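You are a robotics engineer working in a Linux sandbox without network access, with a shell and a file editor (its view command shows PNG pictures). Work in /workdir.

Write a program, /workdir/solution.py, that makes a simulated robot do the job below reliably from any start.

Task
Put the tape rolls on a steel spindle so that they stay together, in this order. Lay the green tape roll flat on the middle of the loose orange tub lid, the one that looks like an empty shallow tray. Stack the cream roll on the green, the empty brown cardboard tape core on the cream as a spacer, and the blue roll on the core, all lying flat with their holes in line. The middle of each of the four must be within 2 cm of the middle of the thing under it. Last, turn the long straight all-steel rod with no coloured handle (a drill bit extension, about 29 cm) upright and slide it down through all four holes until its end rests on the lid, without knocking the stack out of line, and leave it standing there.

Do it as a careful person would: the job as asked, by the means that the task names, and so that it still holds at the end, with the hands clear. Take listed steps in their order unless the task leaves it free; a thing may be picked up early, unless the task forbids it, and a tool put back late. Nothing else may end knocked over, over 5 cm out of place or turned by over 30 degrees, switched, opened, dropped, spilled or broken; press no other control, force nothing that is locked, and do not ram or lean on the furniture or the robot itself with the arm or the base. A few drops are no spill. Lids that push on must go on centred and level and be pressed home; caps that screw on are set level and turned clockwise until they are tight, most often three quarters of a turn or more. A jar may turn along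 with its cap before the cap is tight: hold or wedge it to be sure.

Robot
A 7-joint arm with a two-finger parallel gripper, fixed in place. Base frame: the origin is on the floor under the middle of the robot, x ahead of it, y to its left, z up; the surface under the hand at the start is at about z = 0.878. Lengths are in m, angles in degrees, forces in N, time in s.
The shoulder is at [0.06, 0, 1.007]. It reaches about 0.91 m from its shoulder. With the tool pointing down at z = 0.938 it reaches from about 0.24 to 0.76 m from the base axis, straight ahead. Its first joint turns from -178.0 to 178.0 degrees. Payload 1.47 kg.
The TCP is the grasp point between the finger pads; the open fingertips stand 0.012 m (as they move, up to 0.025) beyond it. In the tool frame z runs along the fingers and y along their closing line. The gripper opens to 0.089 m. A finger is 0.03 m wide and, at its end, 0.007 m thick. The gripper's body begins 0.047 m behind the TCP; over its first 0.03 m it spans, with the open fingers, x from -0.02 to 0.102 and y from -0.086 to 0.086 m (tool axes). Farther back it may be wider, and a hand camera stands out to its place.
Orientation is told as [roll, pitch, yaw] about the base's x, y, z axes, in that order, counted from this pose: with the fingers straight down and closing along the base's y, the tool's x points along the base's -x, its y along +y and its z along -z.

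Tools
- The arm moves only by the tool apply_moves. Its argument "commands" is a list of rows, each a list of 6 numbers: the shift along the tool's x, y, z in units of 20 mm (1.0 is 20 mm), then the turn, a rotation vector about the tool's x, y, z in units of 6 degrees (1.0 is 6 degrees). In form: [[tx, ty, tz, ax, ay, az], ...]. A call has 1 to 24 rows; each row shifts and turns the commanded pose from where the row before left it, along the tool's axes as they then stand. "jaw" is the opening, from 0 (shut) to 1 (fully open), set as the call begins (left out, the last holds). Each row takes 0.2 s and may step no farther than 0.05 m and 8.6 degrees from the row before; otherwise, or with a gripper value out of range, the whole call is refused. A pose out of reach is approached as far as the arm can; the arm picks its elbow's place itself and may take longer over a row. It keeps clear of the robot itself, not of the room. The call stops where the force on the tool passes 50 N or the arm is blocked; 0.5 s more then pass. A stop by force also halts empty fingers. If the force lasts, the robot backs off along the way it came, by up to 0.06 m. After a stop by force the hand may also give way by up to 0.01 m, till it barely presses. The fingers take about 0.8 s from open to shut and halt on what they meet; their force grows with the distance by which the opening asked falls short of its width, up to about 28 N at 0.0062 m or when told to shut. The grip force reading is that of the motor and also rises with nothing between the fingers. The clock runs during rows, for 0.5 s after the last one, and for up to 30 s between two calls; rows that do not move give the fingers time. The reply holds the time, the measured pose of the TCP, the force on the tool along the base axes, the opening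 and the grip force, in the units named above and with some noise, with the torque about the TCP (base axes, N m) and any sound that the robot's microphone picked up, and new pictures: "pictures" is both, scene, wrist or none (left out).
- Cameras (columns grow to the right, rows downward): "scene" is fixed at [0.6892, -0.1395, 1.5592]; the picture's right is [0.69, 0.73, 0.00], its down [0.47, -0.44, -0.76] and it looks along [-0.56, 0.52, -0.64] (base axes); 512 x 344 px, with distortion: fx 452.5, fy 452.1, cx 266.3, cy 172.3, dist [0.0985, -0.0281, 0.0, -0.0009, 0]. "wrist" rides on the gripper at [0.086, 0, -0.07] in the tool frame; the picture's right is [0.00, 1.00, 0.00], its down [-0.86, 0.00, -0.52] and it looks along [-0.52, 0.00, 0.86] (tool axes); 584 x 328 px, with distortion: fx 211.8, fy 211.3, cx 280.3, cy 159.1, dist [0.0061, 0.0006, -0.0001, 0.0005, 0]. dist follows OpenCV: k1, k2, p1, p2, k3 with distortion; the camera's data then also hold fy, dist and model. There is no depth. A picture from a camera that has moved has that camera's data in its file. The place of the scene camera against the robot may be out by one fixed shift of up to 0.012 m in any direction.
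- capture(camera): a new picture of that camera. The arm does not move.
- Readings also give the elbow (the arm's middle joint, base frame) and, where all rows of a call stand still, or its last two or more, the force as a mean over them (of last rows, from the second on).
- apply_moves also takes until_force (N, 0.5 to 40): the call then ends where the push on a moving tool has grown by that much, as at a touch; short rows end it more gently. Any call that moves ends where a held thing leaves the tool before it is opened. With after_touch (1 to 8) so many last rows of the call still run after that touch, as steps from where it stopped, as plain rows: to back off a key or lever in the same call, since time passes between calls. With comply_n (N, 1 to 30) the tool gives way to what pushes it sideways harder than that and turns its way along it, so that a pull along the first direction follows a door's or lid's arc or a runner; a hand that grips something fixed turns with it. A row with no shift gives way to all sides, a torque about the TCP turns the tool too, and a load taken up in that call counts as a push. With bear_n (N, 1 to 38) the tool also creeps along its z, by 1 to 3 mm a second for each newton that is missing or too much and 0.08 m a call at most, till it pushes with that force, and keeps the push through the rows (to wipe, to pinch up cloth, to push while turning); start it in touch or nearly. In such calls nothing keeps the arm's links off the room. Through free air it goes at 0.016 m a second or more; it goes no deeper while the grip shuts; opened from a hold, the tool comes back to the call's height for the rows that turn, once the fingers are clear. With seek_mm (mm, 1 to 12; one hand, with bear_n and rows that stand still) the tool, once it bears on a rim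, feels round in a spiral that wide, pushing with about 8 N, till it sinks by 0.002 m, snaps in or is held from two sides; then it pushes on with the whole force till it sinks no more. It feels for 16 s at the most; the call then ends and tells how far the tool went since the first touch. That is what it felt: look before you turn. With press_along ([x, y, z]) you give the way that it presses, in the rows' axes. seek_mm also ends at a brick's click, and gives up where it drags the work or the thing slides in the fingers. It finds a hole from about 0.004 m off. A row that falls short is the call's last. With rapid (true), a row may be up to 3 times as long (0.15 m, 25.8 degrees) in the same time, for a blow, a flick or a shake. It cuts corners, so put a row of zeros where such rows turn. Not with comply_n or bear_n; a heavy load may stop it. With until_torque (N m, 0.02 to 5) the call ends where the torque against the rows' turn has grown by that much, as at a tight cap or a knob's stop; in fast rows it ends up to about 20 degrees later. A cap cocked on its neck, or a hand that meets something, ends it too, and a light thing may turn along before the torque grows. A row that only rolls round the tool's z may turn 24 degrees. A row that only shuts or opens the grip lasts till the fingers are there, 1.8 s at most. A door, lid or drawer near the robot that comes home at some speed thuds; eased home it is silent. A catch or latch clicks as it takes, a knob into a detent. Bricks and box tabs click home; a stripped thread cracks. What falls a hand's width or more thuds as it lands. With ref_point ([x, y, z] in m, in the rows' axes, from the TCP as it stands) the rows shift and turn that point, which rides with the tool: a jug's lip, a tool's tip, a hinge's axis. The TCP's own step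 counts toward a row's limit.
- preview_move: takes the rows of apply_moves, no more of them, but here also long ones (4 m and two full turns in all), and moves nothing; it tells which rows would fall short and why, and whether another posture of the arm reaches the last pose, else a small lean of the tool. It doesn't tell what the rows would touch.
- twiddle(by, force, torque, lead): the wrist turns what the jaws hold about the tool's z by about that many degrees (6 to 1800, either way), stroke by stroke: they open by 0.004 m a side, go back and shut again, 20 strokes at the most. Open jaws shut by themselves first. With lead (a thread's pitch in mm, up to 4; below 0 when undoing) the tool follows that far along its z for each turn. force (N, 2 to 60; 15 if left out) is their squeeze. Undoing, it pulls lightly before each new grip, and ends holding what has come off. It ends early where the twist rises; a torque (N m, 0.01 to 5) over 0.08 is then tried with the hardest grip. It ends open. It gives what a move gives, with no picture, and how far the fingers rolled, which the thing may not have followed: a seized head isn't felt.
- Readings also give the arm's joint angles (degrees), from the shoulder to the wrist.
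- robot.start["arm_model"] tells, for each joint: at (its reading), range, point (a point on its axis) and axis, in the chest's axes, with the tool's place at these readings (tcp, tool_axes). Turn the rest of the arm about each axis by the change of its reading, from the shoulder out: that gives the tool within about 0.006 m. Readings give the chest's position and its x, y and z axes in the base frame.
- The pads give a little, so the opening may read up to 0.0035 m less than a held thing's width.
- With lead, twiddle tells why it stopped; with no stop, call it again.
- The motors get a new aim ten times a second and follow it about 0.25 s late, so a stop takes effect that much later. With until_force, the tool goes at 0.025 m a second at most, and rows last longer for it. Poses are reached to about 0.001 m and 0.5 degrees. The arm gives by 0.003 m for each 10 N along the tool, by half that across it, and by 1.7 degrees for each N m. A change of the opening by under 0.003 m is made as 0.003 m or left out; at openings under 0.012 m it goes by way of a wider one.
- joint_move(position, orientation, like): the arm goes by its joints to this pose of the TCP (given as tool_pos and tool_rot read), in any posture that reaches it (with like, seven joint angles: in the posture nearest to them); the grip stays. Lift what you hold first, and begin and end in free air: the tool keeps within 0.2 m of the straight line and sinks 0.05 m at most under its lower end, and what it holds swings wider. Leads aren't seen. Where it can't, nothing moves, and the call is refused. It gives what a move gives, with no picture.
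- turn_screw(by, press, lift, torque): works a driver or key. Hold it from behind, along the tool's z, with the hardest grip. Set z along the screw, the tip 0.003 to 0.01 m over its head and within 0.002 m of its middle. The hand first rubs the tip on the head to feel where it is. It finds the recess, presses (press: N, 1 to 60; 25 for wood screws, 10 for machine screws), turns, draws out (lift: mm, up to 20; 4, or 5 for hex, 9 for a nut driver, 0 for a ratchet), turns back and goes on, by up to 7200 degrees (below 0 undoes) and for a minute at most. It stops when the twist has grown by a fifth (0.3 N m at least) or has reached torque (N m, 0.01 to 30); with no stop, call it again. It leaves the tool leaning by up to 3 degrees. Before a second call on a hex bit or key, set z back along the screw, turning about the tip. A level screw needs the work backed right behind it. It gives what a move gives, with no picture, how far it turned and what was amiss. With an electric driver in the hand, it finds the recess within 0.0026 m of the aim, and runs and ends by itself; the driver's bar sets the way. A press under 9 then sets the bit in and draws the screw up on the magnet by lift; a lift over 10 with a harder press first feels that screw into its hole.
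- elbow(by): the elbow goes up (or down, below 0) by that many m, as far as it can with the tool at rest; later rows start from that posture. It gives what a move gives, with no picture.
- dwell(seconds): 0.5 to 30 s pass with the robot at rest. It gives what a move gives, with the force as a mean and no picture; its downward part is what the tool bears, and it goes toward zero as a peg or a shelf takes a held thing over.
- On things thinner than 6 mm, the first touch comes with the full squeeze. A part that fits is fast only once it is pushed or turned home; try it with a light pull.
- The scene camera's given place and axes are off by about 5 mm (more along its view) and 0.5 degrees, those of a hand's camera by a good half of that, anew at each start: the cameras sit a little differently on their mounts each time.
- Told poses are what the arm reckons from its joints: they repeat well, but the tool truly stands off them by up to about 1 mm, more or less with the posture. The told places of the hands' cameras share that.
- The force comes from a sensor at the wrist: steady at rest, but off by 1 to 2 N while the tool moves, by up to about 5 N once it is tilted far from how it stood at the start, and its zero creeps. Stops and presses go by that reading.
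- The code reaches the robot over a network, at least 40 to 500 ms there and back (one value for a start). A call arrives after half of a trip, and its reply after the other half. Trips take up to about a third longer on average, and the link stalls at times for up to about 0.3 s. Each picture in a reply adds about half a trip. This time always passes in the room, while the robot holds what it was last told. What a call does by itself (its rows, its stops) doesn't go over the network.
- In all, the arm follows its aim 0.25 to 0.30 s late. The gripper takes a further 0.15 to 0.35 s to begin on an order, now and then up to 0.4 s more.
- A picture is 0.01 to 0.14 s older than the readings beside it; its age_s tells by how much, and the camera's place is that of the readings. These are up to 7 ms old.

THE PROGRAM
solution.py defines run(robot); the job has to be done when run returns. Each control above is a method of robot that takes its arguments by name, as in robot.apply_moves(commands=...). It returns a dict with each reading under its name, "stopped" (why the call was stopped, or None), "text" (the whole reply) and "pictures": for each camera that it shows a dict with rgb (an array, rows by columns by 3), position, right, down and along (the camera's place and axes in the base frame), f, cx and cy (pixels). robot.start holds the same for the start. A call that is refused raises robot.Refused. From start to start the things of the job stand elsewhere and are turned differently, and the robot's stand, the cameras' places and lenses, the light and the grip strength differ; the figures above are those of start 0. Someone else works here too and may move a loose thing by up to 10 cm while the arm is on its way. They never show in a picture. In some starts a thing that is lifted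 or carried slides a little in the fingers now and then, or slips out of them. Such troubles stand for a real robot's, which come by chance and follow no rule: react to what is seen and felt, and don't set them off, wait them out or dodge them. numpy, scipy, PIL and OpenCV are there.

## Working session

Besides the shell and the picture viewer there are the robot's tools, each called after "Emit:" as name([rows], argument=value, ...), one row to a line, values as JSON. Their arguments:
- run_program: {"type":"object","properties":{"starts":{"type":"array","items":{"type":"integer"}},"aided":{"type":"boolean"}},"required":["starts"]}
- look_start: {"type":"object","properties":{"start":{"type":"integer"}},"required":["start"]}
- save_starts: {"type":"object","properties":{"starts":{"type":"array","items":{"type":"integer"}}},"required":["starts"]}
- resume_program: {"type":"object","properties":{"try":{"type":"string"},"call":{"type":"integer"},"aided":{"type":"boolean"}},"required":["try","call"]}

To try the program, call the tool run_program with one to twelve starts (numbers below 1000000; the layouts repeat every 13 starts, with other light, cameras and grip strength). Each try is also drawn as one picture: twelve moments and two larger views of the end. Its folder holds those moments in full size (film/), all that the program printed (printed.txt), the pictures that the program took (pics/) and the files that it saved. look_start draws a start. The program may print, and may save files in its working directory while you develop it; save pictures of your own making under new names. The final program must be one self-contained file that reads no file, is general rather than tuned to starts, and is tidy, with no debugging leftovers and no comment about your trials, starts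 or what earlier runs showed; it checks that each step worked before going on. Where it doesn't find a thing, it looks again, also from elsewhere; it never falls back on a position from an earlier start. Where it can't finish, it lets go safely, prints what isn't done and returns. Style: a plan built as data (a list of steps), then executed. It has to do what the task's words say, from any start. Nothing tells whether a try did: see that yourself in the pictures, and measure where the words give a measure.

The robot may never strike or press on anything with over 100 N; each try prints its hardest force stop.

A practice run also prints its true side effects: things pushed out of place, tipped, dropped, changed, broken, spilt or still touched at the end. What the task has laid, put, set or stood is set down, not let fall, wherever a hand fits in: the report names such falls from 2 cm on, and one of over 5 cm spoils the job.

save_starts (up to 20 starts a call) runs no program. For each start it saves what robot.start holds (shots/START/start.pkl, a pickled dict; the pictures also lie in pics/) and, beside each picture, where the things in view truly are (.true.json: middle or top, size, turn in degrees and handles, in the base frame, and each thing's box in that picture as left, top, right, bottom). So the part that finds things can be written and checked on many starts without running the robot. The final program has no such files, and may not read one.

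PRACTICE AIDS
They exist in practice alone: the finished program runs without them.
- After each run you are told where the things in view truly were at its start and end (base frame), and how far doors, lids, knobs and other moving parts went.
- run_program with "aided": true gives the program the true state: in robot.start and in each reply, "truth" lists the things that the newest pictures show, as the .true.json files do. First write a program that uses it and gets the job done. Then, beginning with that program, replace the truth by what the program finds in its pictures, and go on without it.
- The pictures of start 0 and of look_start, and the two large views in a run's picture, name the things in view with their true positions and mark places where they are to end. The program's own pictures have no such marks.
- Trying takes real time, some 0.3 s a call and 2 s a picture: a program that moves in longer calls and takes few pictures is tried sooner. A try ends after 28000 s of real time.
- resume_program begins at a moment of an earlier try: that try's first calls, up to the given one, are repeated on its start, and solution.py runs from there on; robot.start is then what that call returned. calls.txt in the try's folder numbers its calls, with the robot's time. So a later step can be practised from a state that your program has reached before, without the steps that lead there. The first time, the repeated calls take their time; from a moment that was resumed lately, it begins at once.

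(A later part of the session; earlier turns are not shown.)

```bash
cd /workdir/dev; cat p5_bench.py p6_moves.py
```

```text
# ---------------------------------------------------------------- what is known of the bench

COUNTER = 0.878               # about how high the surface under the hand is
TALL, TALLEST = 0.075, 0.22   # what shows above the first height may go on unseen, like clear plastic, to the second


class Bench:
    """Where the things are, as far as is known, and the looks that keep this up to date."""

    def __init__(self, arm):
        self.arm = arm
        picture = arm.reply["pictures"]["wrist"]
        self.eye = arm.tool.inner(np.array(picture["position"], float))
        self.whites = [estimate_white(picture["rgb"])]
        self.mount_error = np.zeros(6)
        self.unsure_way = None    # the way in which pictures tell the camera's place badly, until a touch has told it
        self.table = COUNTER
        self.middle = at_height(arm.tool.p, COUNTER)
        self.clutter = None       # points of everything that is no part of the job
        self.poses, self.homes, self.lost = {}, {}, set()
        self.held, self.in_hand = None, None
        self.laid = Counter()
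        self.rod_set = self.rod_seen = False

    def rings(self, but=None):
        return [(name, self.poses[name]) for name in RINGS if name != but and name not in self.lost]

    def top(self, name):
        return self.poses[name].p + SHAPES[name].height / 2 * UP

    def lying_on(self, name):
        """The rings that lie on a thing, wholly or in part, the highest first."""
        if name in self.lost or name not in self.poses:
            return []
        under = self.poses[name].outer(body_points(name))
        above = [other for other, pose in self.rings(but=name)
                 if other != self.held and pose.p[2] > under[:, 2].max()
                 and norm(level(under - pose.p)).min() < SHAPES[other].radius - 0.005]
        return sorted(above, key=lambda other: -self.poses[other].p[2])

    def relief(self, floor, but=None):
        """Everything that the hand must keep off, the robot's own column included."""
        column = at_height(self.arm.model.points[0], 1.5) + np.vstack([circle(r, 200) for r in (0.04, 0.08, 0.11)])
        things = [pose.outer(body_points(name)) for name, pose in self.poses.items() if name not in (but, self.held)]
        return Relief(np.vstack([self.clutter, column, *things]), floor)

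    def forget_clutter(self, name, pose):
        """Take the points that belong to a thing of the job out of the clutter."""
        if name == "rod":
            local = np.abs(pose.inner(self.clutter))
            own = np.all(local < [ROD_LENGTH / 2 + 0.012, 0.03, 0.02], axis=1)
        else:
            shape, local = SHAPES[name], pose.inner(self.clutter)
            inside = norm(local[:, :2]) < shape.radius + 0.014 if shape.bore else np.all(
                np.abs(local[:, :2]) < shape.outline.max(axis=0)[:2] + 0.014, axis=1)
            own = inside & (local[:, 2] < shape.height / 2 + 0.02)
        self.clutter = self.clutter[~own]

    def felt_table(self, height):
        """Bring all heights into line with a touch of the table."""
        rise = height - self.table
        self.table, self.clutter = height, self.clutter + rise * UP
        for poses in (self.poses, self.homes):
            poses.update({name: pose.shifted(rise * UP) for name, pose in poses.items()})
        self.mount_error[:3] += rise * self.unsure_way
        self.unsure_way = None

    def look(self):
        picture = self.arm.photograph("wrist")
        if self.clutter is None:
            self.whites.append(estimate_white(picture["rgb"]))
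        if self.held:
            self.poses[self.held] = self.arm.tool @ self.in_hand
        return View(picture, np.median(self.whites, axis=0), self.mount_error, self.arm.tool, self.arm.opening)

    def viewpoint(self, point, camera_side, lean, distance, off_tool=30):
        """A pose from which the camera sees the point, that many degrees off the way that the fingers point."""
        R = facing(camera_side, lean)
        return self.arm.model.within_reach(
            Pose(point - R @ (self.eye + distance * turn([0, 1, 0], -off_tool)[:, 2]), R))

    def overviews(self):
        """Poses that show much of the bench, the most telling first."""
        base = self.arm.model.points[0]
        for aside, twists in ((0, (90, 0, -90)), (30, (-90, 90)), (-30, (90, -90)), (60, (-90,)), (-60, (90,))):
            point = base + turn(UP, aside) @ (at_height(self.middle, self.table) - base)
            for twist in twists:
                yield self.viewpoint(point, self.arm.model.bearing(point) + twist, 15, 0.455)

    def guesses(self, name, view, reach):
        """Poses to fit a thing from: the last known, then level ones nearby at any likely height, then tilted ones."""
        last, half = self.poses[name], SHAPES[name].height / 2
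        yield last
        floors = [self.table] + [self.top(other)[2] for other, _ in self.rings(but=name) if name != "lid"]
        flat = []
        for z in sorted({round(floor + half, 2) for floor in floors} | {round(last.p[2], 2)}):
            flat += propose(view, name, at_height(last.p, z), reach, count=2)
        yield from flat
        if name != "lid":
            for pose in flat:
                for side in range(0, 360, 90):
                    yield Pose(pose.p + 0.012 * UP, turn(heading(side), 20))

    def measure(self, name, view, reach=0.15):
        """Find the lid or a ring in the view, at or within reach of its last place. Tell if it was found."""
        freedom = dict(height_spread=0.03, tilt_spread=20) if name != "lid" else dict(height_spread=0.008)
        fit = best_fit([view], name, self.guesses(name, view, reach), self.rings(but=name), **freedom)
        if fit:
            pose = fit.pose
            self.poses[name] = pose if pose.tilt > 2.5 else Pose(pose.p, turn(UP, heading_of(pose.R[:, 0])))
            self.lost.discard(name)
        return fit is not None

    def still_there(self, name, view):
        """Whether what shows of a thing's outline is where it was; None if too little of it shows."""
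        pose = self.poses[name]
        fit = fit_shape([view], SHAPES[name], pose, self.rings(but=name), reach=0.006, height_spread=0.004)
        if fit.edges[0].expected < 16:
            return None
        return fit.support > 0.5 and norm(fit.pose.p - pose.p) < 0.006

    def notice_changes(self, view, but=None):
        """Follow any uncovered thing that is in full view but no longer where it was."""
        for name, shape in SHAPES.items():
            if name in (but, self.held) or name in self.lost or self.lying_on(name):
                continue
            shown = view.shows(self.poses[name].outer(top_face(shape)), self.rings(but=name)).mean()
            if shown > 0.7 and self.still_there(name, view) is False:
                self.measure(name, view)

    def measure_held_ring(self, view):
        """Measure how the ring has slid or swung between the pads, which settle the rest of its pose."""
        name, tool, pad = self.held, self.arm.tool, np.array([0, 0, 0.012])
        swings = [turn([0, 1, 0], angle) for angle in (0, 12, -12, 25, -25)]
        guesses = (tool @ Pose(pad - R @ pad + slide, R) @ self.in_hand for R in swings
                   for slide in ([0, 0, 0], [0, 0, 0.01], [0.012, 0, 0], [-0.012, 0, 0]))
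        fit = best_fit([view], name, guesses, height_spread=0.03, tilt_spread=20)
        if fit is None:
            raise Trouble(f"the {name} ring is not seen in the fingers")
        seen = tool.inverse() @ fit.pose
        axis, centre = unit(seen.R[:, 2] * [1, 0, 1]), seen.p.copy()
        centre[1] = np.sign(centre[1]) * SHAPES[name].pinch
        if angle_between(axis, -UP) < 2.5 and abs(centre[0]) < 0.003:
            axis, centre[0] = -UP, 0.0
        self.in_hand = Pose(centre, swing(-UP, axis) @ TOOL_DOWN)
        self.poses[name] = tool @ self.in_hand

    def measure_covered(self, view):
        """Measure the things under other rings by what shows of their sides, from the top down."""
        for name in sorted(SHAPES, key=lambda name: -self.poses[name].p[2]):
            above = self.lying_on(name)
            if above and name != self.held:
                last = self.poses[name]
                guesses = [last, Pose(at_height(self.poses[above[-1]].p, last.p[2]), last.R)]
                guesses += [last.shifted(0.02 * heading(side)) for side in range(0, 360, 60)]
                fits = [fit_shape([view], SHAPES[name], guess, self.rings(but=name)) for guess in guesses]
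                stayed = max((fit.merit for fit in fits if norm(fit.pose.p - last.p) < 0.006), default=0)
                best = max(fits, key=lambda fit: fit.merit)
                if best.merit > max(13, 1.4 * stayed) and best.support > 0.65:
                    self.poses[name] = best.pose


# ---------------------------------------------------------------- getting about

MARGIN = 0.018                # kept round and under the hand and its load on the way
TOUCH = 3.0


def arch(heights):
    """The lowest line without hollows that lies nowhere under these evenly spaced heights."""
    corners = [0]
    while corners[-1] < len(heights) - 1:
        rises = heights[corners[-1] + 1:] - heights[corners[-1]]
        corners.append(corners[-1] + 1 + int(np.argmax(rises / np.arange(1, len(rises) + 1))))
    return np.interp(np.arange(len(heights)), corners, heights[corners])


def moving_points(bench, opening):
    """Points of the hand and what it holds, in the tool frame."""
    load = [bench.in_hand.outer(body_points(bench.held))] if bench.held else []
    return np.vstack([hand_points(opening), *load])


def lifted(pose, points, relief):
    """The pose, raised as far as it takes for the points to keep their margin."""
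    return pose.shifted(max(0.0, MARGIN - relief.headroom(pose.outer(points), MARGIN)) * UP)


def route(bench, goal, opening):
    """Poses over everything on the way and no higher than that takes, bowed in or out if the arm's reach needs it."""
    model, points, relief = bench.arm.model, moving_points(bench, opening), bench.relief(bench.table)
    line = model.between(bench.arm.tool, goal)
    for bow in (0, -0.05, 0.05, -0.1, 0.1, -0.15):
        path = [pose.shifted(bow * np.sin(phase) * heading(model.bearing(pose.p)))
                for pose, phase in zip(line, np.linspace(0, np.pi, len(line)))]
        heights = arch(np.array([lifted(pose, points, relief).p[2] for pose in path]))
        path = [Pose(at_height(pose.p, z), pose.R) for pose, z in zip(path, heights)]
        if all(model.solve(pose) is not None for pose in path[2::3] + path[-1:]):
            return path
    raise Trouble("the way is out of reach")


def travel(bench, goal, opening=None):
    """Go up, across and down to the goal."""
    arm = bench.arm
    path = route(bench, goal, max(arm.opening, opening or 0.0))
    speed = 0.12 if bench.held else 0.17
    if path[0].p[2] > arm.tool.p[2] + 0.002:
        arm.move(path[0], speed=speed)
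    arm.move(*path[1:], speed=speed, opening=opening)
    arm.keep_elbow_up()
    if path[-1].p[2] > goal.p[2] + 0.002:
        arm.move(goal, speed=0.08)


def go_and_look(bench, pose):
    """Look from the pose, or from above it if something stands there."""
    opening = None if bench.held else FULL_OPENING
    travel(bench, lifted(pose, moving_points(bench, FULL_OPENING), bench.relief(bench.table)), opening)
    return bench.look()


def backed(pose, distance):
    """The pose drawn back along the fingers."""
    return pose.shifted(-distance * pose.R[:, 2])


def easiest(bench, options, stages):
    """Of the (cost, pose) options, the cheapest pose for which the arm reaches all of stages(pose), or None."""
    for _, pose in sorted(options, key=lambda option: option[0]):
        if all(bench.arm.model.solve(stage) is not None for stage in stages(pose)):
            return pose
    return None


def awkwardness(bench, pose):
    """A small cost, like a lack of clearance in metres, for turning the wrist far and for reaching far."""
    model = bench.arm.model
    twist = model.twist(pose)
    return (2e-5 * abs(twist - model.twist(bench.arm.tool)) + 4e-4 * max(0.0, abs(twist) - 130)
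            + 0.3 * max(0.0, norm(level(pose.p - model.points[0])) - 0.6))


def room(relief, pose, opening):
    """The clearance of the fingers and, wanting more, of the hand's body at a pose; 0 if either has none."""
    fingers = relief.clearance(pose.outer(box_points(finger_boxes(opening))), 0.018)
    body = relief.clearance(pose.outer(BODY_POINTS), 0.06)
    return fingers + 0.4 * body if fingers >= 0.006 and body >= 0.009 else 0.0


# ---------------------------------------------------------------- surveying and searching

def sighting(view, name, centre, reach):
    """The best fit of a thing lying flat at about the centre's height, within reach of it, or None."""
    centre = centre + SHAPES[name].height / 2 * UP
    return best_fit([view], name, propose(view, name, centre, reach), height_spread=0.04)


def agreeing(fits):
    """The largest group of fits that put a thing in the same place, joined into one."""
    groups = [[other for other in fits if norm(other.pose.p - fit.pose.p) < 0.02] for fit in reversed(fits)]
    group = max(groups, key=len)
    return Fit(group[0].pose, [edges for fit in group for edges in fit.edges])


def survey(bench):
    """Find the lid and the rings, the table's height, what else stands about and how the hand camera sits."""
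    arm = bench.arm
    scene = arm.photograph("scene")
    first = [View(scene, estimate_white(scene["rgb"]), np.zeros(6)), bench.look()]
    seen = [sighting(view, name, bench.middle, 0.55) for view in first for name in SHAPES]
    places = np.array([fit.pose.p for fit in seen if fit] or [bench.middle])
    bench.middle = at_height((places.min(axis=0) + places.max(axis=0)) / 2, bench.table)
    with suppress(Trouble):
        arm.move(arm.tool.shifted(max(0.0, COUNTER + 0.38 - arm.tool.p[2]) * UP), opening=FULL_OPENING)
    stations, fits = [], {name: [] for name in SHAPES}
    for pose in bench.overviews():
        arm.swing_to(pose)
        stations.append([bench.look()])
        inward = -heading(arm.model.bearing(pose.p))
        for way in (inward, turn(UP, 70) @ inward):
            arm.move(pose.shifted(0.05 * way))
            stations[-1].append(bench.look())
        for name in SHAPES:
            fits[name] += filter(None, (sighting(view, name, bench.middle, 0.55) for view in stations[-1]))
        if len(stations) >= 3 and all(len(found) >= 2 for found in fits.values()):
            break
    missing = [name for name, found in fits.items() if not found]
    if missing:
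        raise Trouble(f"not found: {', '.join(missing)}")
    joined = {name: agreeing(found) for name, found in fits.items()}
    table = np.median([fit.pose.p[2] - SHAPES[name].height / 2 for name, fit in joined.items()])
    bench.mount_error, bench.table, bench.poses = calibrate(sum(stations, []), joined, table)
    bench.unsure_way = UP @ stations[0][0].camera.R
    bench.homes = dict(bench.poses)
    bench.clutter = np.vstack([raised_points(views, bench.table) for views in stations])
    for name, found in fits.items():
        for pose in [bench.poses[name]] + [f.pose for f in found if norm(f.pose.p - bench.poses[name].p) > 0.02]:
            bench.forget_clutter(name, pose)
    tall = bench.clutter[:, 2] > bench.table + TALL
    neighbours = cKDTree(bench.clutter).query_ball_point(bench.clutter, 0.02, return_length=True)
    bench.clutter[tall, 2] = np.maximum(bench.clutter[tall, 2], bench.table + TALLEST)
    bench.clutter = bench.clutter[neighbours >= np.where(tall, 10, 20)]


def surveyed(bench):
    return bench.clutter is not None


def search(bench, name):
    """Look for the lid or a ring from one high place after another."""
    for pose in bench.overviews():
        view = go_and_look(bench, pose)
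        found = bench.measure(name, view, reach=0.55)
        bench.notice_changes(view, but=name)
        if found:
            return
    raise Trouble(f"the {name} one is not found")


def remeasure(bench, name, view):
    """Measure a thing that the hand has come to. Tell if it is still about where the hand was sent."""
    before = bench.poses[name]
    if not bench.measure(name, view):
        bench.lost.add(name)
        raise Trouble(f"the {name} one is no longer here")
    bench.notice_changes(view, but=name)
    after = bench.poses[name]
    if norm(after.p - before.p) > 0.012 or angle_between(after.R[:, 2], before.R[:, 2]) > 8:
        raise Trouble(f"the {name} one is not where it was")


def inspect_stack(bench):
    """Look at the lid and what lies on it from the side and above, and measure all of it."""
    point = bench.top("lid") + 0.07 * UP
    relief, bearing = bench.relief(bench.table), bench.arm.model.bearing(point)
    poses = [bench.viewpoint(point, bearing + twist, 62, 0.32, 22) for twist in (90, -90)]
    points = moving_points(bench, FULL_OPENING)
    view = go_and_look(bench, min(poses, key=lambda pose: lifted(pose, points, relief).p[2] + awkwardness(bench, pose)))
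    bench.notice_changes(view)
    bench.measure_covered(view)
    return view
```

```bash
cd /workdir/dev; cat p7_task.py; cat dbg.py; cat ed.py
```

```text
# ---------------------------------------------------------------- taking and leaving things

def grip_width(name):
    """How far apart the flat pads stand on the rod or on a ring's wall."""
    return 2 * ROD_RADIUS if name == "rod" else SHAPES[name].wall


def loose_opening(name):
    return grip_width(name) + (0.026 if name == "rod" else 0.019)


def holding(bench):
    """Whether the fingers stand as far apart as the held thing is thick."""
    return abs(bench.arm.opening - grip_width(bench.held)) < 0.0055


def feel_for_table(bench, pose):
    """Go down from the pose until the fingertips touch the table, and tell how high it is."""
    arm = bench.arm
    tips = fingertip(arm.opening)
    touched = arm.move(Pose(at_height(pose.p, bench.table - 0.016 + tips), pose.R), speed=0.008, touch=TOUCH)
    return arm.tool.p[2] - tips - 0.001 if touched else None


def blocked(bench):
    """Note that a finger came down on something, so that the next try takes another way."""
    arm = bench.arm
    tips = arm.tool.outer(box_points(finger_boxes(arm.opening)[[0, 4]]))
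    bench.clutter = np.vstack([bench.clutter, tips])
    return Trouble("a finger came down on something")


def take(bench, name, grasp):
    """With the open fingers over a thing, go down to the grasp, close them on it and lift it a little."""
    arm = bench.arm
    if bench.unsure_way is not None and (grasp.p[2] - fingertip(0) < bench.table + 0.012):
        if arm.move(grasp.shifted(0.012 * UP), speed=0.025, touch=TOUCH):
            raise blocked(bench)
        height = feel_for_table(bench, grasp)
        if height is None or height > bench.table + 0.012:
            raise blocked(bench)
        grasp = grasp.shifted((height - bench.table) * UP)
        bench.felt_table(height)
        arm.move(grasp)
    elif arm.move(grasp, speed=0.02, touch=TOUCH) and norm(arm.tool.p - grasp.p) > 0.003:
        raise blocked(bench)
    arm.grip(0.0)
    bench.held, bench.in_hand = name, grasp.inverse() @ bench.poses[name]
    if not holding(bench):
        bench.held = None
        raise Trouble(f"the fingers did not close on the {name} one")
    arm.move(arm.tool.shifted(0.015 * UP), speed=0.05)


def look_at_load(bench):
    if not holding(bench):
        raise Trouble(f"the {bench.held} one has left the fingers")
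    view = bench.look()
    if bench.held in RINGS:
        bench.measure_held_ring(view)
    return view


def lower(bench, goal, slack):
    """Lower the held thing until it bears on something, which must be within slack of the goal's height."""
    arm = bench.arm
    touched = arm.tool.p[2] > goal.p[2] + slack + 0.01 and arm.move(
        goal.shifted((slack + 0.002) * UP), speed=0.025, touch=TOUCH)
    touched = touched or arm.move(goal.shifted(-slack * UP), speed=0.008, touch=TOUCH)
    if not touched or arm.tool.p[2] > goal.p[2] + slack:
        arm.move(arm.tool.shifted(0.02 * UP), speed=0.05)
        raise Trouble(f"the {bench.held} one did not come to rest at the right height")


def release(bench, distance):
    """Open the fingers and draw them back off the thing."""
    arm, name = bench.arm, bench.held
    bench.poses[name], bench.held = arm.tool @ bench.in_hand, None
    arm.grip(loose_opening(name))
    arm.move(backed(arm.tool, distance), speed=0.08)


# ---------------------------------------------------------------- the rings

def wall_grasps(name):
    """Ways to pinch a ring's wall from above, as tool poses in the ring's frame."""
    shape = SHAPES[name]
    z = shape.height / 2 - min(shape.height - 0.005, 0.032) + fingertip(shape.wall)
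    return [Pose(shape.pinch * heading(side) + z * UP, facing(side + quarter))
            for side in range(0, 360, 15) for quarter in (90, -90)]


def pick_ring(bench, name):
    arm, opening = bench.arm, loose_opening(name)
    relief, ring = bench.relief(bench.table - 0.1, but=name), bench.poses[name]
    options = [(awkwardness(bench, pose) - space, pose) for pose in (ring @ grasp for grasp in wall_grasps(name))
               if (space := room(relief, pose, opening))]
    grasp = easiest(bench, options, lambda pose: [pose, backed(pose, 0.08)])
    if grasp is None:
        raise Trouble(f"there is no room to take the {name} ring")
    on_ring = ring.inverse() @ grasp
    travel(bench, backed(grasp, 0.08), opening)
    remeasure(bench, name, bench.look())
    arm.move(backed(bench.poses[name] @ on_ring, 0.04), speed=0.08)
    remeasure(bench, name, bench.look())
    grasp = bench.poses[name] @ on_ring
    arm.move(backed(grasp, 0.04))
    take(bench, name, grasp)
    look_at_load(bench)


def ring_placing(bench, seat, camera_side):
    """The tool pose that holds the ring level with the middle of its underside at the seat."""
    R = facing(camera_side)
    axis = R @ bench.in_hand.R[:, 2]
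    if angle_between(axis, UP) > 2.0:
        R = swing(axis, UP) @ R
    return Pose(seat + SHAPES[bench.held].height / 2 * UP - R @ bench.in_hand.p, R)


def choose_placing(bench, seat):
    """The camera's side for setting the held ring down, and a pose beside the seat from which the camera sees it."""
    relief, points = bench.relief(bench.table - 0.1), moving_points(bench, bench.arm.opening)

    def beside(pose):
        return lifted(pose.shifted(0.125 * unit(level(pose.R @ bench.in_hand.p)) + 0.025 * UP), points, relief)

    # A ring that did not settle on this seat is given a small turn, as it may not be quite round.
    again, options = norm(bench.poses[bench.held].p - seat) < 0.05, []
    for change in np.arange(-180, 180, 11.25):
        pose = ring_placing(bench, seat, side := heading_of(bench.arm.tool.R[:, 0]) + change)
        if space := room(relief, pose, loose_opening(bench.held)):
            aside = beside(pose)
            options.append((awkwardness(bench, pose) - space + 0.2 * (aside.p[2] - pose.p[2])
                            + 0.02 * norm(aside.p - bench.arm.tool.p) - 0.02 * (again and abs(change) == 22.5), side))
    side = easiest(bench, options, lambda side: [(pose := ring_placing(bench, seat, side)), beside(pose)])
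    if side is None:
        raise Trouble(f"there is no room to set the {bench.held} ring down")
    return side, beside(ring_placing(bench, seat, side))


def set_ring_down(bench, seat, side):
    """From just above the seat: set the ring down, let go, and see where it lies."""
    name, goal = bench.held, ring_placing(bench, seat, side)
    bench.arm.move(goal.shifted(0.012 * UP), speed=0.05)
    lower(bench, goal, 0.007)
    release(bench, 0.08)
    remeasure(bench, name, bench.look())


def place_ring(bench, base):
    side, beside = choose_placing(bench, bench.top(base))
    travel(bench, beside)
    remeasure(bench, base, look_at_load(bench))
    travel(bench, ring_placing(bench, bench.top(base), side).shifted(0.02 * UP))
    if bench.still_there(base, look_at_load(bench)) is False:
        raise Trouble(f"the {base} one is not where it was")
    bench.laid[bench.held] += 1
    set_ring_down(bench, bench.top(base), side)


def put_ring_aside(bench):
    """Set the held ring down on the freest of the places near where the rings first lay."""
    relief, points = bench.relief(bench.table - 0.1), body_points(bench.held)
    seats = [at_height(bench.homes[name].p, bench.table) for name in RINGS]
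    seat = max(seats, key=lambda seat: relief.clearance(seat + points + SHAPES[bench.held].height / 2 * UP, 0.03)
               - 0.01 * norm(seat - bench.homes[bench.held].p))
    side, _ = choose_placing(bench, seat)
    travel(bench, ring_placing(bench, seat, side).shifted(0.02 * UP))
    look_at_load(bench)
    set_ring_down(bench, seat, side)


def stack_ring(bench, name, base):
    """Lay a ring on the middle of its base, first putting aside any other ring that lies on either."""
    for thing in (name, base):
        if thing in bench.lost:
            search(bench, thing)
    while in_the_way := bench.lying_on(name) or [ring for ring in bench.lying_on(base) if ring != name]:
        if bench.held:
            put_aside(bench)
        pick_ring(bench, in_the_way[0])
        put_aside(bench)
    if bench.held != name:
        if bench.held:
            put_aside(bench)
        pick_ring(bench, name)
    place_ring(bench, base)


def rests_on(bench, name, base):
    """Whether a ring lies flat on the middle of its base, well within what the job allows."""
    if not surveyed(bench) or {name, base} & {bench.held, *bench.lost}:
        return False
    pose, covered = bench.poses[name], bool(bench.lying_on(name))
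    gap = pose.p - SHAPES[name].height / 2 * UP - bench.top(base)
    tilt = angle_between(pose.R[:, 2], bench.poses[base].R[:, 2])
    return (norm(level(gap)) < (0.015 if covered else 0.009) and abs(gap[2]) < 0.009
            and tilt < (8 if covered or bench.laid[name] >= 3 else 3.5))


# ---------------------------------------------------------------- the rod

ROD_SURE = 0.8


def rod_height(bench):
    return bench.table + 0.0065


def find_rod(bench):
    """Pick out bars of the rod's length from high up, then look closely at each until one has the rod's socket."""
    model = bench.arm.model
    for pose in bench.overviews():
        view = go_and_look(bench, pose)
        bench.notice_changes(view)
        for guess in propose_rod([view], at_height(bench.middle, rod_height(bench)), 0.4, bench.rings(), count=2):
            across = wrap(heading_of(guess.R[:, 1]) - model.bearing(guess.p) + 90) % 180 - 90
            for twist in [twist for twist in (across, across - 180 * np.sign(across)) if abs(twist) < 160]:
                close = go_and_look(bench, bench.viewpoint(guess.p, model.bearing(guess.p) + twist, 20, 0.27))
                rod, score = fit_rod(close, guess, bench.rings())
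                if score > ROD_SURE:
                    bench.poses["rod"] = rod
                    bench.homes.setdefault("rod", rod)
                    bench.lost.discard("rod")
                    bench.forget_clutter("rod", rod)
                    return
    raise Trouble("the rod is not found")


def rod_grasp(bench, rod, along, camera_way=-1):
    """The tool pose that pinches the lying rod that far from its middle, with the camera to the thin end or not."""
    point = at_height(rod.p + along * rod.R[:, 0], bench.table + 0.0012 + fingertip(grip_width("rod")))
    return Pose(point, facing(heading_of(camera_way * rod.R[:, 0])))


def choose_rod_grasp(bench, rod, places):
    """The roomiest of the (along, camera_way) places on the rod that the arm reaches, or None."""
    relief = bench.relief(bench.table - 0.1, but="rod")
    options = [(awkwardness(bench, pose) - space + 0.001 * rank, place) for rank, place in enumerate(places)
               if (space := room(relief, pose := rod_grasp(bench, rod, *place), loose_opening("rod")))]
    return easiest(bench, options, lambda place: [(pose := rod_grasp(bench, rod, *place)), backed(pose, 0.1)])


def pick_rod(bench, place):
    arm, before = bench.arm, bench.poses["rod"]
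    travel(bench, backed(rod_grasp(bench, before, *place), 0.1), loose_opening("rod"))
    view = bench.look()
    bench.notice_changes(view)
    rod, score = fit_rod(view, before, bench.rings())
    if score < 0.6 or abs((rod.p - before.p) @ rod.R[:, 0]) > 0.02 or rod.R[:, 0] @ before.R[:, 0] < 0.99:
        bench.lost.add("rod")
        raise Trouble("the rod is not where it was")
    bench.poses["rod"] = rod = rod.shifted((before.p - rod.p) @ rod.R[:, 0] * rod.R[:, 0])
    grasp = rod_grasp(bench, rod, *place)
    arm.move(backed(grasp, 0.09))
    if arm.move(backed(grasp, 0.012), speed=0.025, touch=TOUCH):
        raise blocked(bench)
    height = feel_for_table(bench, grasp)
    if height is None or height > bench.table + 0.005:
        raise blocked(bench)
    bench.poses["rod"] = rod.shifted((height - bench.table) * UP)
    grasp = grasp.shifted((height - bench.table) * UP)
    arm.move(grasp)
    take(bench, "rod", grasp)
    look_at_load(bench)


FOR_STANDING = [(-0.055, -1), (-0.065, -1), (-0.045, -1), (-0.075, -1), (-0.085, -1)]
FOR_SHIFTING = [(along, way) for along in (0, 0.025, -0.025, 0.05, -0.05, 0.08, -0.08) for way in (-1, 1)]


def put_rod_aside(bench):
    """Lay the held rod down near where it first lay, where there is room to take it by its thin end."""
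    home, relief, points = bench.homes["rod"], bench.relief(bench.table - 0.1), body_points("rod")
    options = []
    for yaw in range(-45, 46, 15):
        for shift in [distance * heading(side) for distance in (0, 0.03, 0.06, 0.09) for side in range(0, 360, 45)]:
            rod = Pose(home.p + shift, turn(UP, yaw) @ home.R)
            free = relief.clearance(rod.outer(points), 0.018)
            space = free >= 0.009 and min(room(relief, pose, loose_opening("rod")) for pose in (
                rod_grasp(bench, rod, *FOR_STANDING[0]), rod @ bench.in_hand.inverse()))
            if space:
                reach = awkwardness(bench, rod_grasp(bench, rod, *FOR_STANDING[0]))
                options.append((0.2 * norm(shift) + 1e-4 * abs(yaw) + reach - space - free, rod))
    rod = easiest(bench, options, lambda rod: [rod_grasp(bench, rod, *FOR_STANDING[0]), rod @ bench.in_hand.inverse()])
    if rod is None:
        raise Trouble("there is no room to lay the rod down")
    goal = rod @ bench.in_hand.inverse()
    travel(bench, goal.shifted(0.025 * UP))
    lower(bench, goal, 0.012)
    release(bench, 0.08)


def put_aside(bench):
    (put_rod_aside if bench.held == "rod" else put_ring_aside)(bench)


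def rod_standing(bench, foot, camera_side):
    """The tool pose that holds the rod upright with its socket's end at the foot."""
    R = facing(camera_side, 90)
    R = swing(R @ bench.in_hand.R[:, 0], -UP) @ R
    return Pose(foot + ROD_LENGTH / 2 * UP - R @ bench.in_hand.p, R)


def stand_rod(bench, top):
    """Take the rod, turn it upright beside the stack, and slide it down through the holes onto the lid."""
    arm, model = bench.arm, bench.arm.model
    while bench.held != "rod":
        if "rod" in bench.lost or "rod" not in bench.poses:
            find_rod(bench)
        if place := choose_rod_grasp(bench, bench.poses["rod"], FOR_STANDING):
            pick_rod(bench, place)
        elif place := choose_rod_grasp(bench, bench.poses["rod"], FOR_SHIFTING):
            pick_rod(bench, place)
            put_rod_aside(bench)
        else:
            raise Trouble("there is no room to take the rod")

    def foot():
        return at_height(bench.poses[top].p, bench.table + 0.003)

    def beside(pose):
        return lifted(backed(pose, 0.15).shifted(0.025 * UP), points, relief)

    relief, points = bench.relief(bench.table - 0.1), moving_points(bench, arm.opening)
    rise = bench.top(top)[2] - foot()[2] + 0.02
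    options = []
    for twist in [*range(-120, -59, 15), *range(60, 121, 15)]:
        pose = rod_standing(bench, foot(), side := model.bearing(foot()) + twist)
        space = relief.clearance(backed(pose, 0.15).outer(BODY_POINTS), 0.06)
        round_the_back = abs(model.bearing(backed(pose, 0.3).p))
        options.append((8e-4 * abs(abs(twist) - 90) + 3e-4 * round_the_back - space, side))
    side = easiest(bench, options, lambda side: [(pose := rod_standing(bench, foot(), side)), beside(pose),
                                                 pose.shifted(rise * UP)])
    if side is None:
        raise Trouble("there is no room to stand the rod")
    goal = rod_standing(bench, foot(), side)
    if arm.tool.R[2, 2] < -0.9:
        travel(bench, lifted(Pose(beside(goal).p, facing(side)), points, relief))
    travel(bench, beside(goal))
    view = look_at_load(bench)
    remeasure(bench, top, view)
    bench.measure_covered(view)
    goal = rod_standing(bench, foot(), side)
    travel(bench, goal.shifted(rise * UP))
    look_at_load(bench)
    lower(bench, goal, 0.015)
    look_at_load(bench)
    release(bench, 0.14)
    bench.rod_set = True
    inspect_stack(bench)


def rod_stands(bench, top):
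    return bench.rod_set


# ---------------------------------------------------------------- the plan

@dataclass
class Step:
    what: str
    do: callable
    done: callable
    things: tuple = ()


PLAN = [
    Step("survey the bench", survey, surveyed),
    Step("lay the green roll on the lid", stack_ring, rests_on, ("green", "lid")),
    Step("stack the cream roll on the green", stack_ring, rests_on, ("cream", "green")),
    Step("stack the core on the cream roll", stack_ring, rests_on, ("core", "cream")),
    Step("stack the blue roll on the core", stack_ring, rests_on, ("blue", "core")),
    Step("stand the rod in the holes", stand_rod, rod_stands, ("blue",)),
]
TRIES = 8


def recover(bench):
    """After trouble: get the empty hand clear, and if a thing has fallen, see where everything lies now."""
    arm = bench.arm
    if not surveyed(bench) or (bench.held and holding(bench)):
        return
    fallen, bench.held = bench.held, None
    if fallen:
        bench.lost.add(fallen)
        arm.call("dwell", seconds=2.0)
    elif arm.opening < 0.03:
        arm.grip(arm.opening + 0.02)
    if fallen in RINGS:
        search(bench, fallen)
    if fallen and bench.lying_on("lid"):
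        inspect_stack(bench)


def give_up(bench):
    """Put down whatever is held and leave the hand clear."""
    try:
        if bench.held and holding(bench):
            put_aside(bench)
    except Trouble:
        if bench.held:
            bench.arm.move(bench.arm.tool.shifted(-0.4 * UP), speed=0.02, touch=TOUCH)
            release(bench, 0.08)


def run(robot):
    bench = Bench(Arm(robot))
    tries, troubled = Counter(), False
    while step := next((step for step in PLAN if not step.done(bench, *step.things)), None):
        tries[step.what] += 1
        if tries[step.what] > TRIES or bench.rod_set:
            break
        try:
            if troubled:
                troubled = False
                recover(bench)
            else:
                step.do(bench, *step.things)
        except Trouble as trouble:
            print(f"{step.what}: {trouble}")
            troubled = True
    undone = [step.what for step in PLAN if not step.done(bench, *step.things)]
    if undone:
        give_up(bench)
    print("Not done: " + "; ".join(undone) if undone else "Done.")


# ======== development wrapper
import pickle, time
_run = run
def _key(t):
    n=t['name']
    if n=='tape roll': return {36:'green',24:'cream',48:'blue'}[round(t['size'][2]*1000)]
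    return {'spent tape roll':'core','tub lid':'lid','drill bit extension':'rod','water bottle':'bottle'}.get(n,n)
TRUTH={}
_f=open('trace.txt','w')
_print=print
def trace(*a): _print(*a,file=_f,flush=True)
def print(*a): trace('>>>',*a); _print(*a)
class Spy:
    def __init__(self, robot):
        self.robot=robot; self.start=robot.start; self.Refused=robot.Refused; self.log=[]; self.note('start',{},robot.start)
    def note(self,name,kw,r):
        import sys
        f=sys._getframe(); names=[]
        while f:
            if f.f_code.co_name not in('note','call','go','g','run','<module>','__init__','move','photograph') and 'solution' in f.f_code.co_filename: names.append(f.f_code.co_name)
            f=f.f_back
        tag='/'.join(names[::-1][-4:])
        self.log.append((tag,{k:v for k,v in kw.items() if k!='commands'},{k:v for k,v in r.items() if k not in('scene','wrist')}))
        trace('#%d'%(len(self.log)-1),tag,r['clock'],r['tool_pos'],r['tool_rot'],'F',r['wrist_force'],'w',r['width'],r['grasp_force'],'q',[round(a) for a in r['joint angles']],(r['stopped'] or '')[:90],[l for l in r['text'].split('\n') if 'sound' in l or 'thud' in l or 'heard' in l] or '')
        for t in r.get('truth') or []:
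            n=_key(t)
            if n in TRUTH and np.linalg.norm(np.array(TRUTH[n]['centre'])-t['centre'])>0.0015:
                trace('     * true',n,t['centre'],t.get('yaw'),t.get('tilt'))
            TRUTH[n]=t
    def __getattr__(self,name):
        def go(**kw):
            r=getattr(self.robot,name)(**kw)
            if 'tool_pos' in r: self.note(name,kw,r)
            return r
        return go
def run(robot):
    spy=Spy(robot)
    try: _run(spy)
    finally: pickle.dump(spy.log,open('log.pkl','wb'))

def _err(name,pose):
    t=TRUTH.get(name)
    return '%s %s tilt %.1f'%(name,np.round(pose.p,4),pose.tilt)+(' err %s true tilt %s'%(np.round((pose.p-t['centre'])*1000,1),t.get('tilt')) if t else '')
def _wrap(owner,attr,after):
    f=getattr(owner,attr) if owner else globals()[attr]
    def g(*a,**k):
        r=f(*a,**k); after(r,*a,**k); return r
    if owner: setattr(owner,attr,g)
    else: globals()[attr]=g
_wrap(Bench,'measure',lambda r,b,n,*a,**k: trace('     measure',r,_err(n,b.poses[n])))
_wrap(Bench,'measure_held_ring',lambda r,b,v: trace('     held',_err(b.held,b.poses[b.held]),'in hand',np.round(b.in_hand.p*1000,1)))
def _st(r,b,n,v):
    f=fit_shape([v],SHAPES[n],b.poses[n],b.rings(but=n),reach=0.006,height_spread=0.004)
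    if r is not True or f.support<0.8 or f.count<45: trace('     still',n,r,round(f.support,2),f.count,np.round((f.pose.p-b.poses[n].p)*1000,1))
_wrap(Bench,'still_there',_st)
_wrap(Bench,'measure_covered',lambda r,b,v: [trace('     covered',_err(n,b.poses[n])) for n in SHAPES])
_wrap(Bench,'felt_table',lambda r,b,h: trace('     table',h,np.round(b.mount_error,4)))
_wrap(None,'fit_rod',lambda r,*a: trace('     rod %.2f'%r[1],_err('rod',r[0]),round(heading_of(r[0].R[:,0]),1)))
def _cal(r,*a): trace('     calibrate',np.round(r[0],4),r[1]); [trace('       ',_err(n,p)) for n,p in r[2].items()]
_wrap(None,'calibrate',_cal)
_wrap(None,'easiest',lambda r,b,o,s: trace('     options',len(o),np.round(sorted(x[0] for x in o)[:4],4)))
def _rel(r,b,*a,**k):
    if not hasattr(b,'saved'): b.saved=1; pickle.dump((b.clutter,{n:(p.p,p.R) for n,p in b.poses.items()},b.table,b.mount_error),open('bench.pkl','wb'))
_wrap(Bench,'relief',_rel)
def sub(f,a,b):
    s=open('/workdir/dev/'+f).read(); assert s.count(a)==1,(f,a,s.count(a)); open('/workdir/dev/'+f,'w').write(s.replace(a,b))
```

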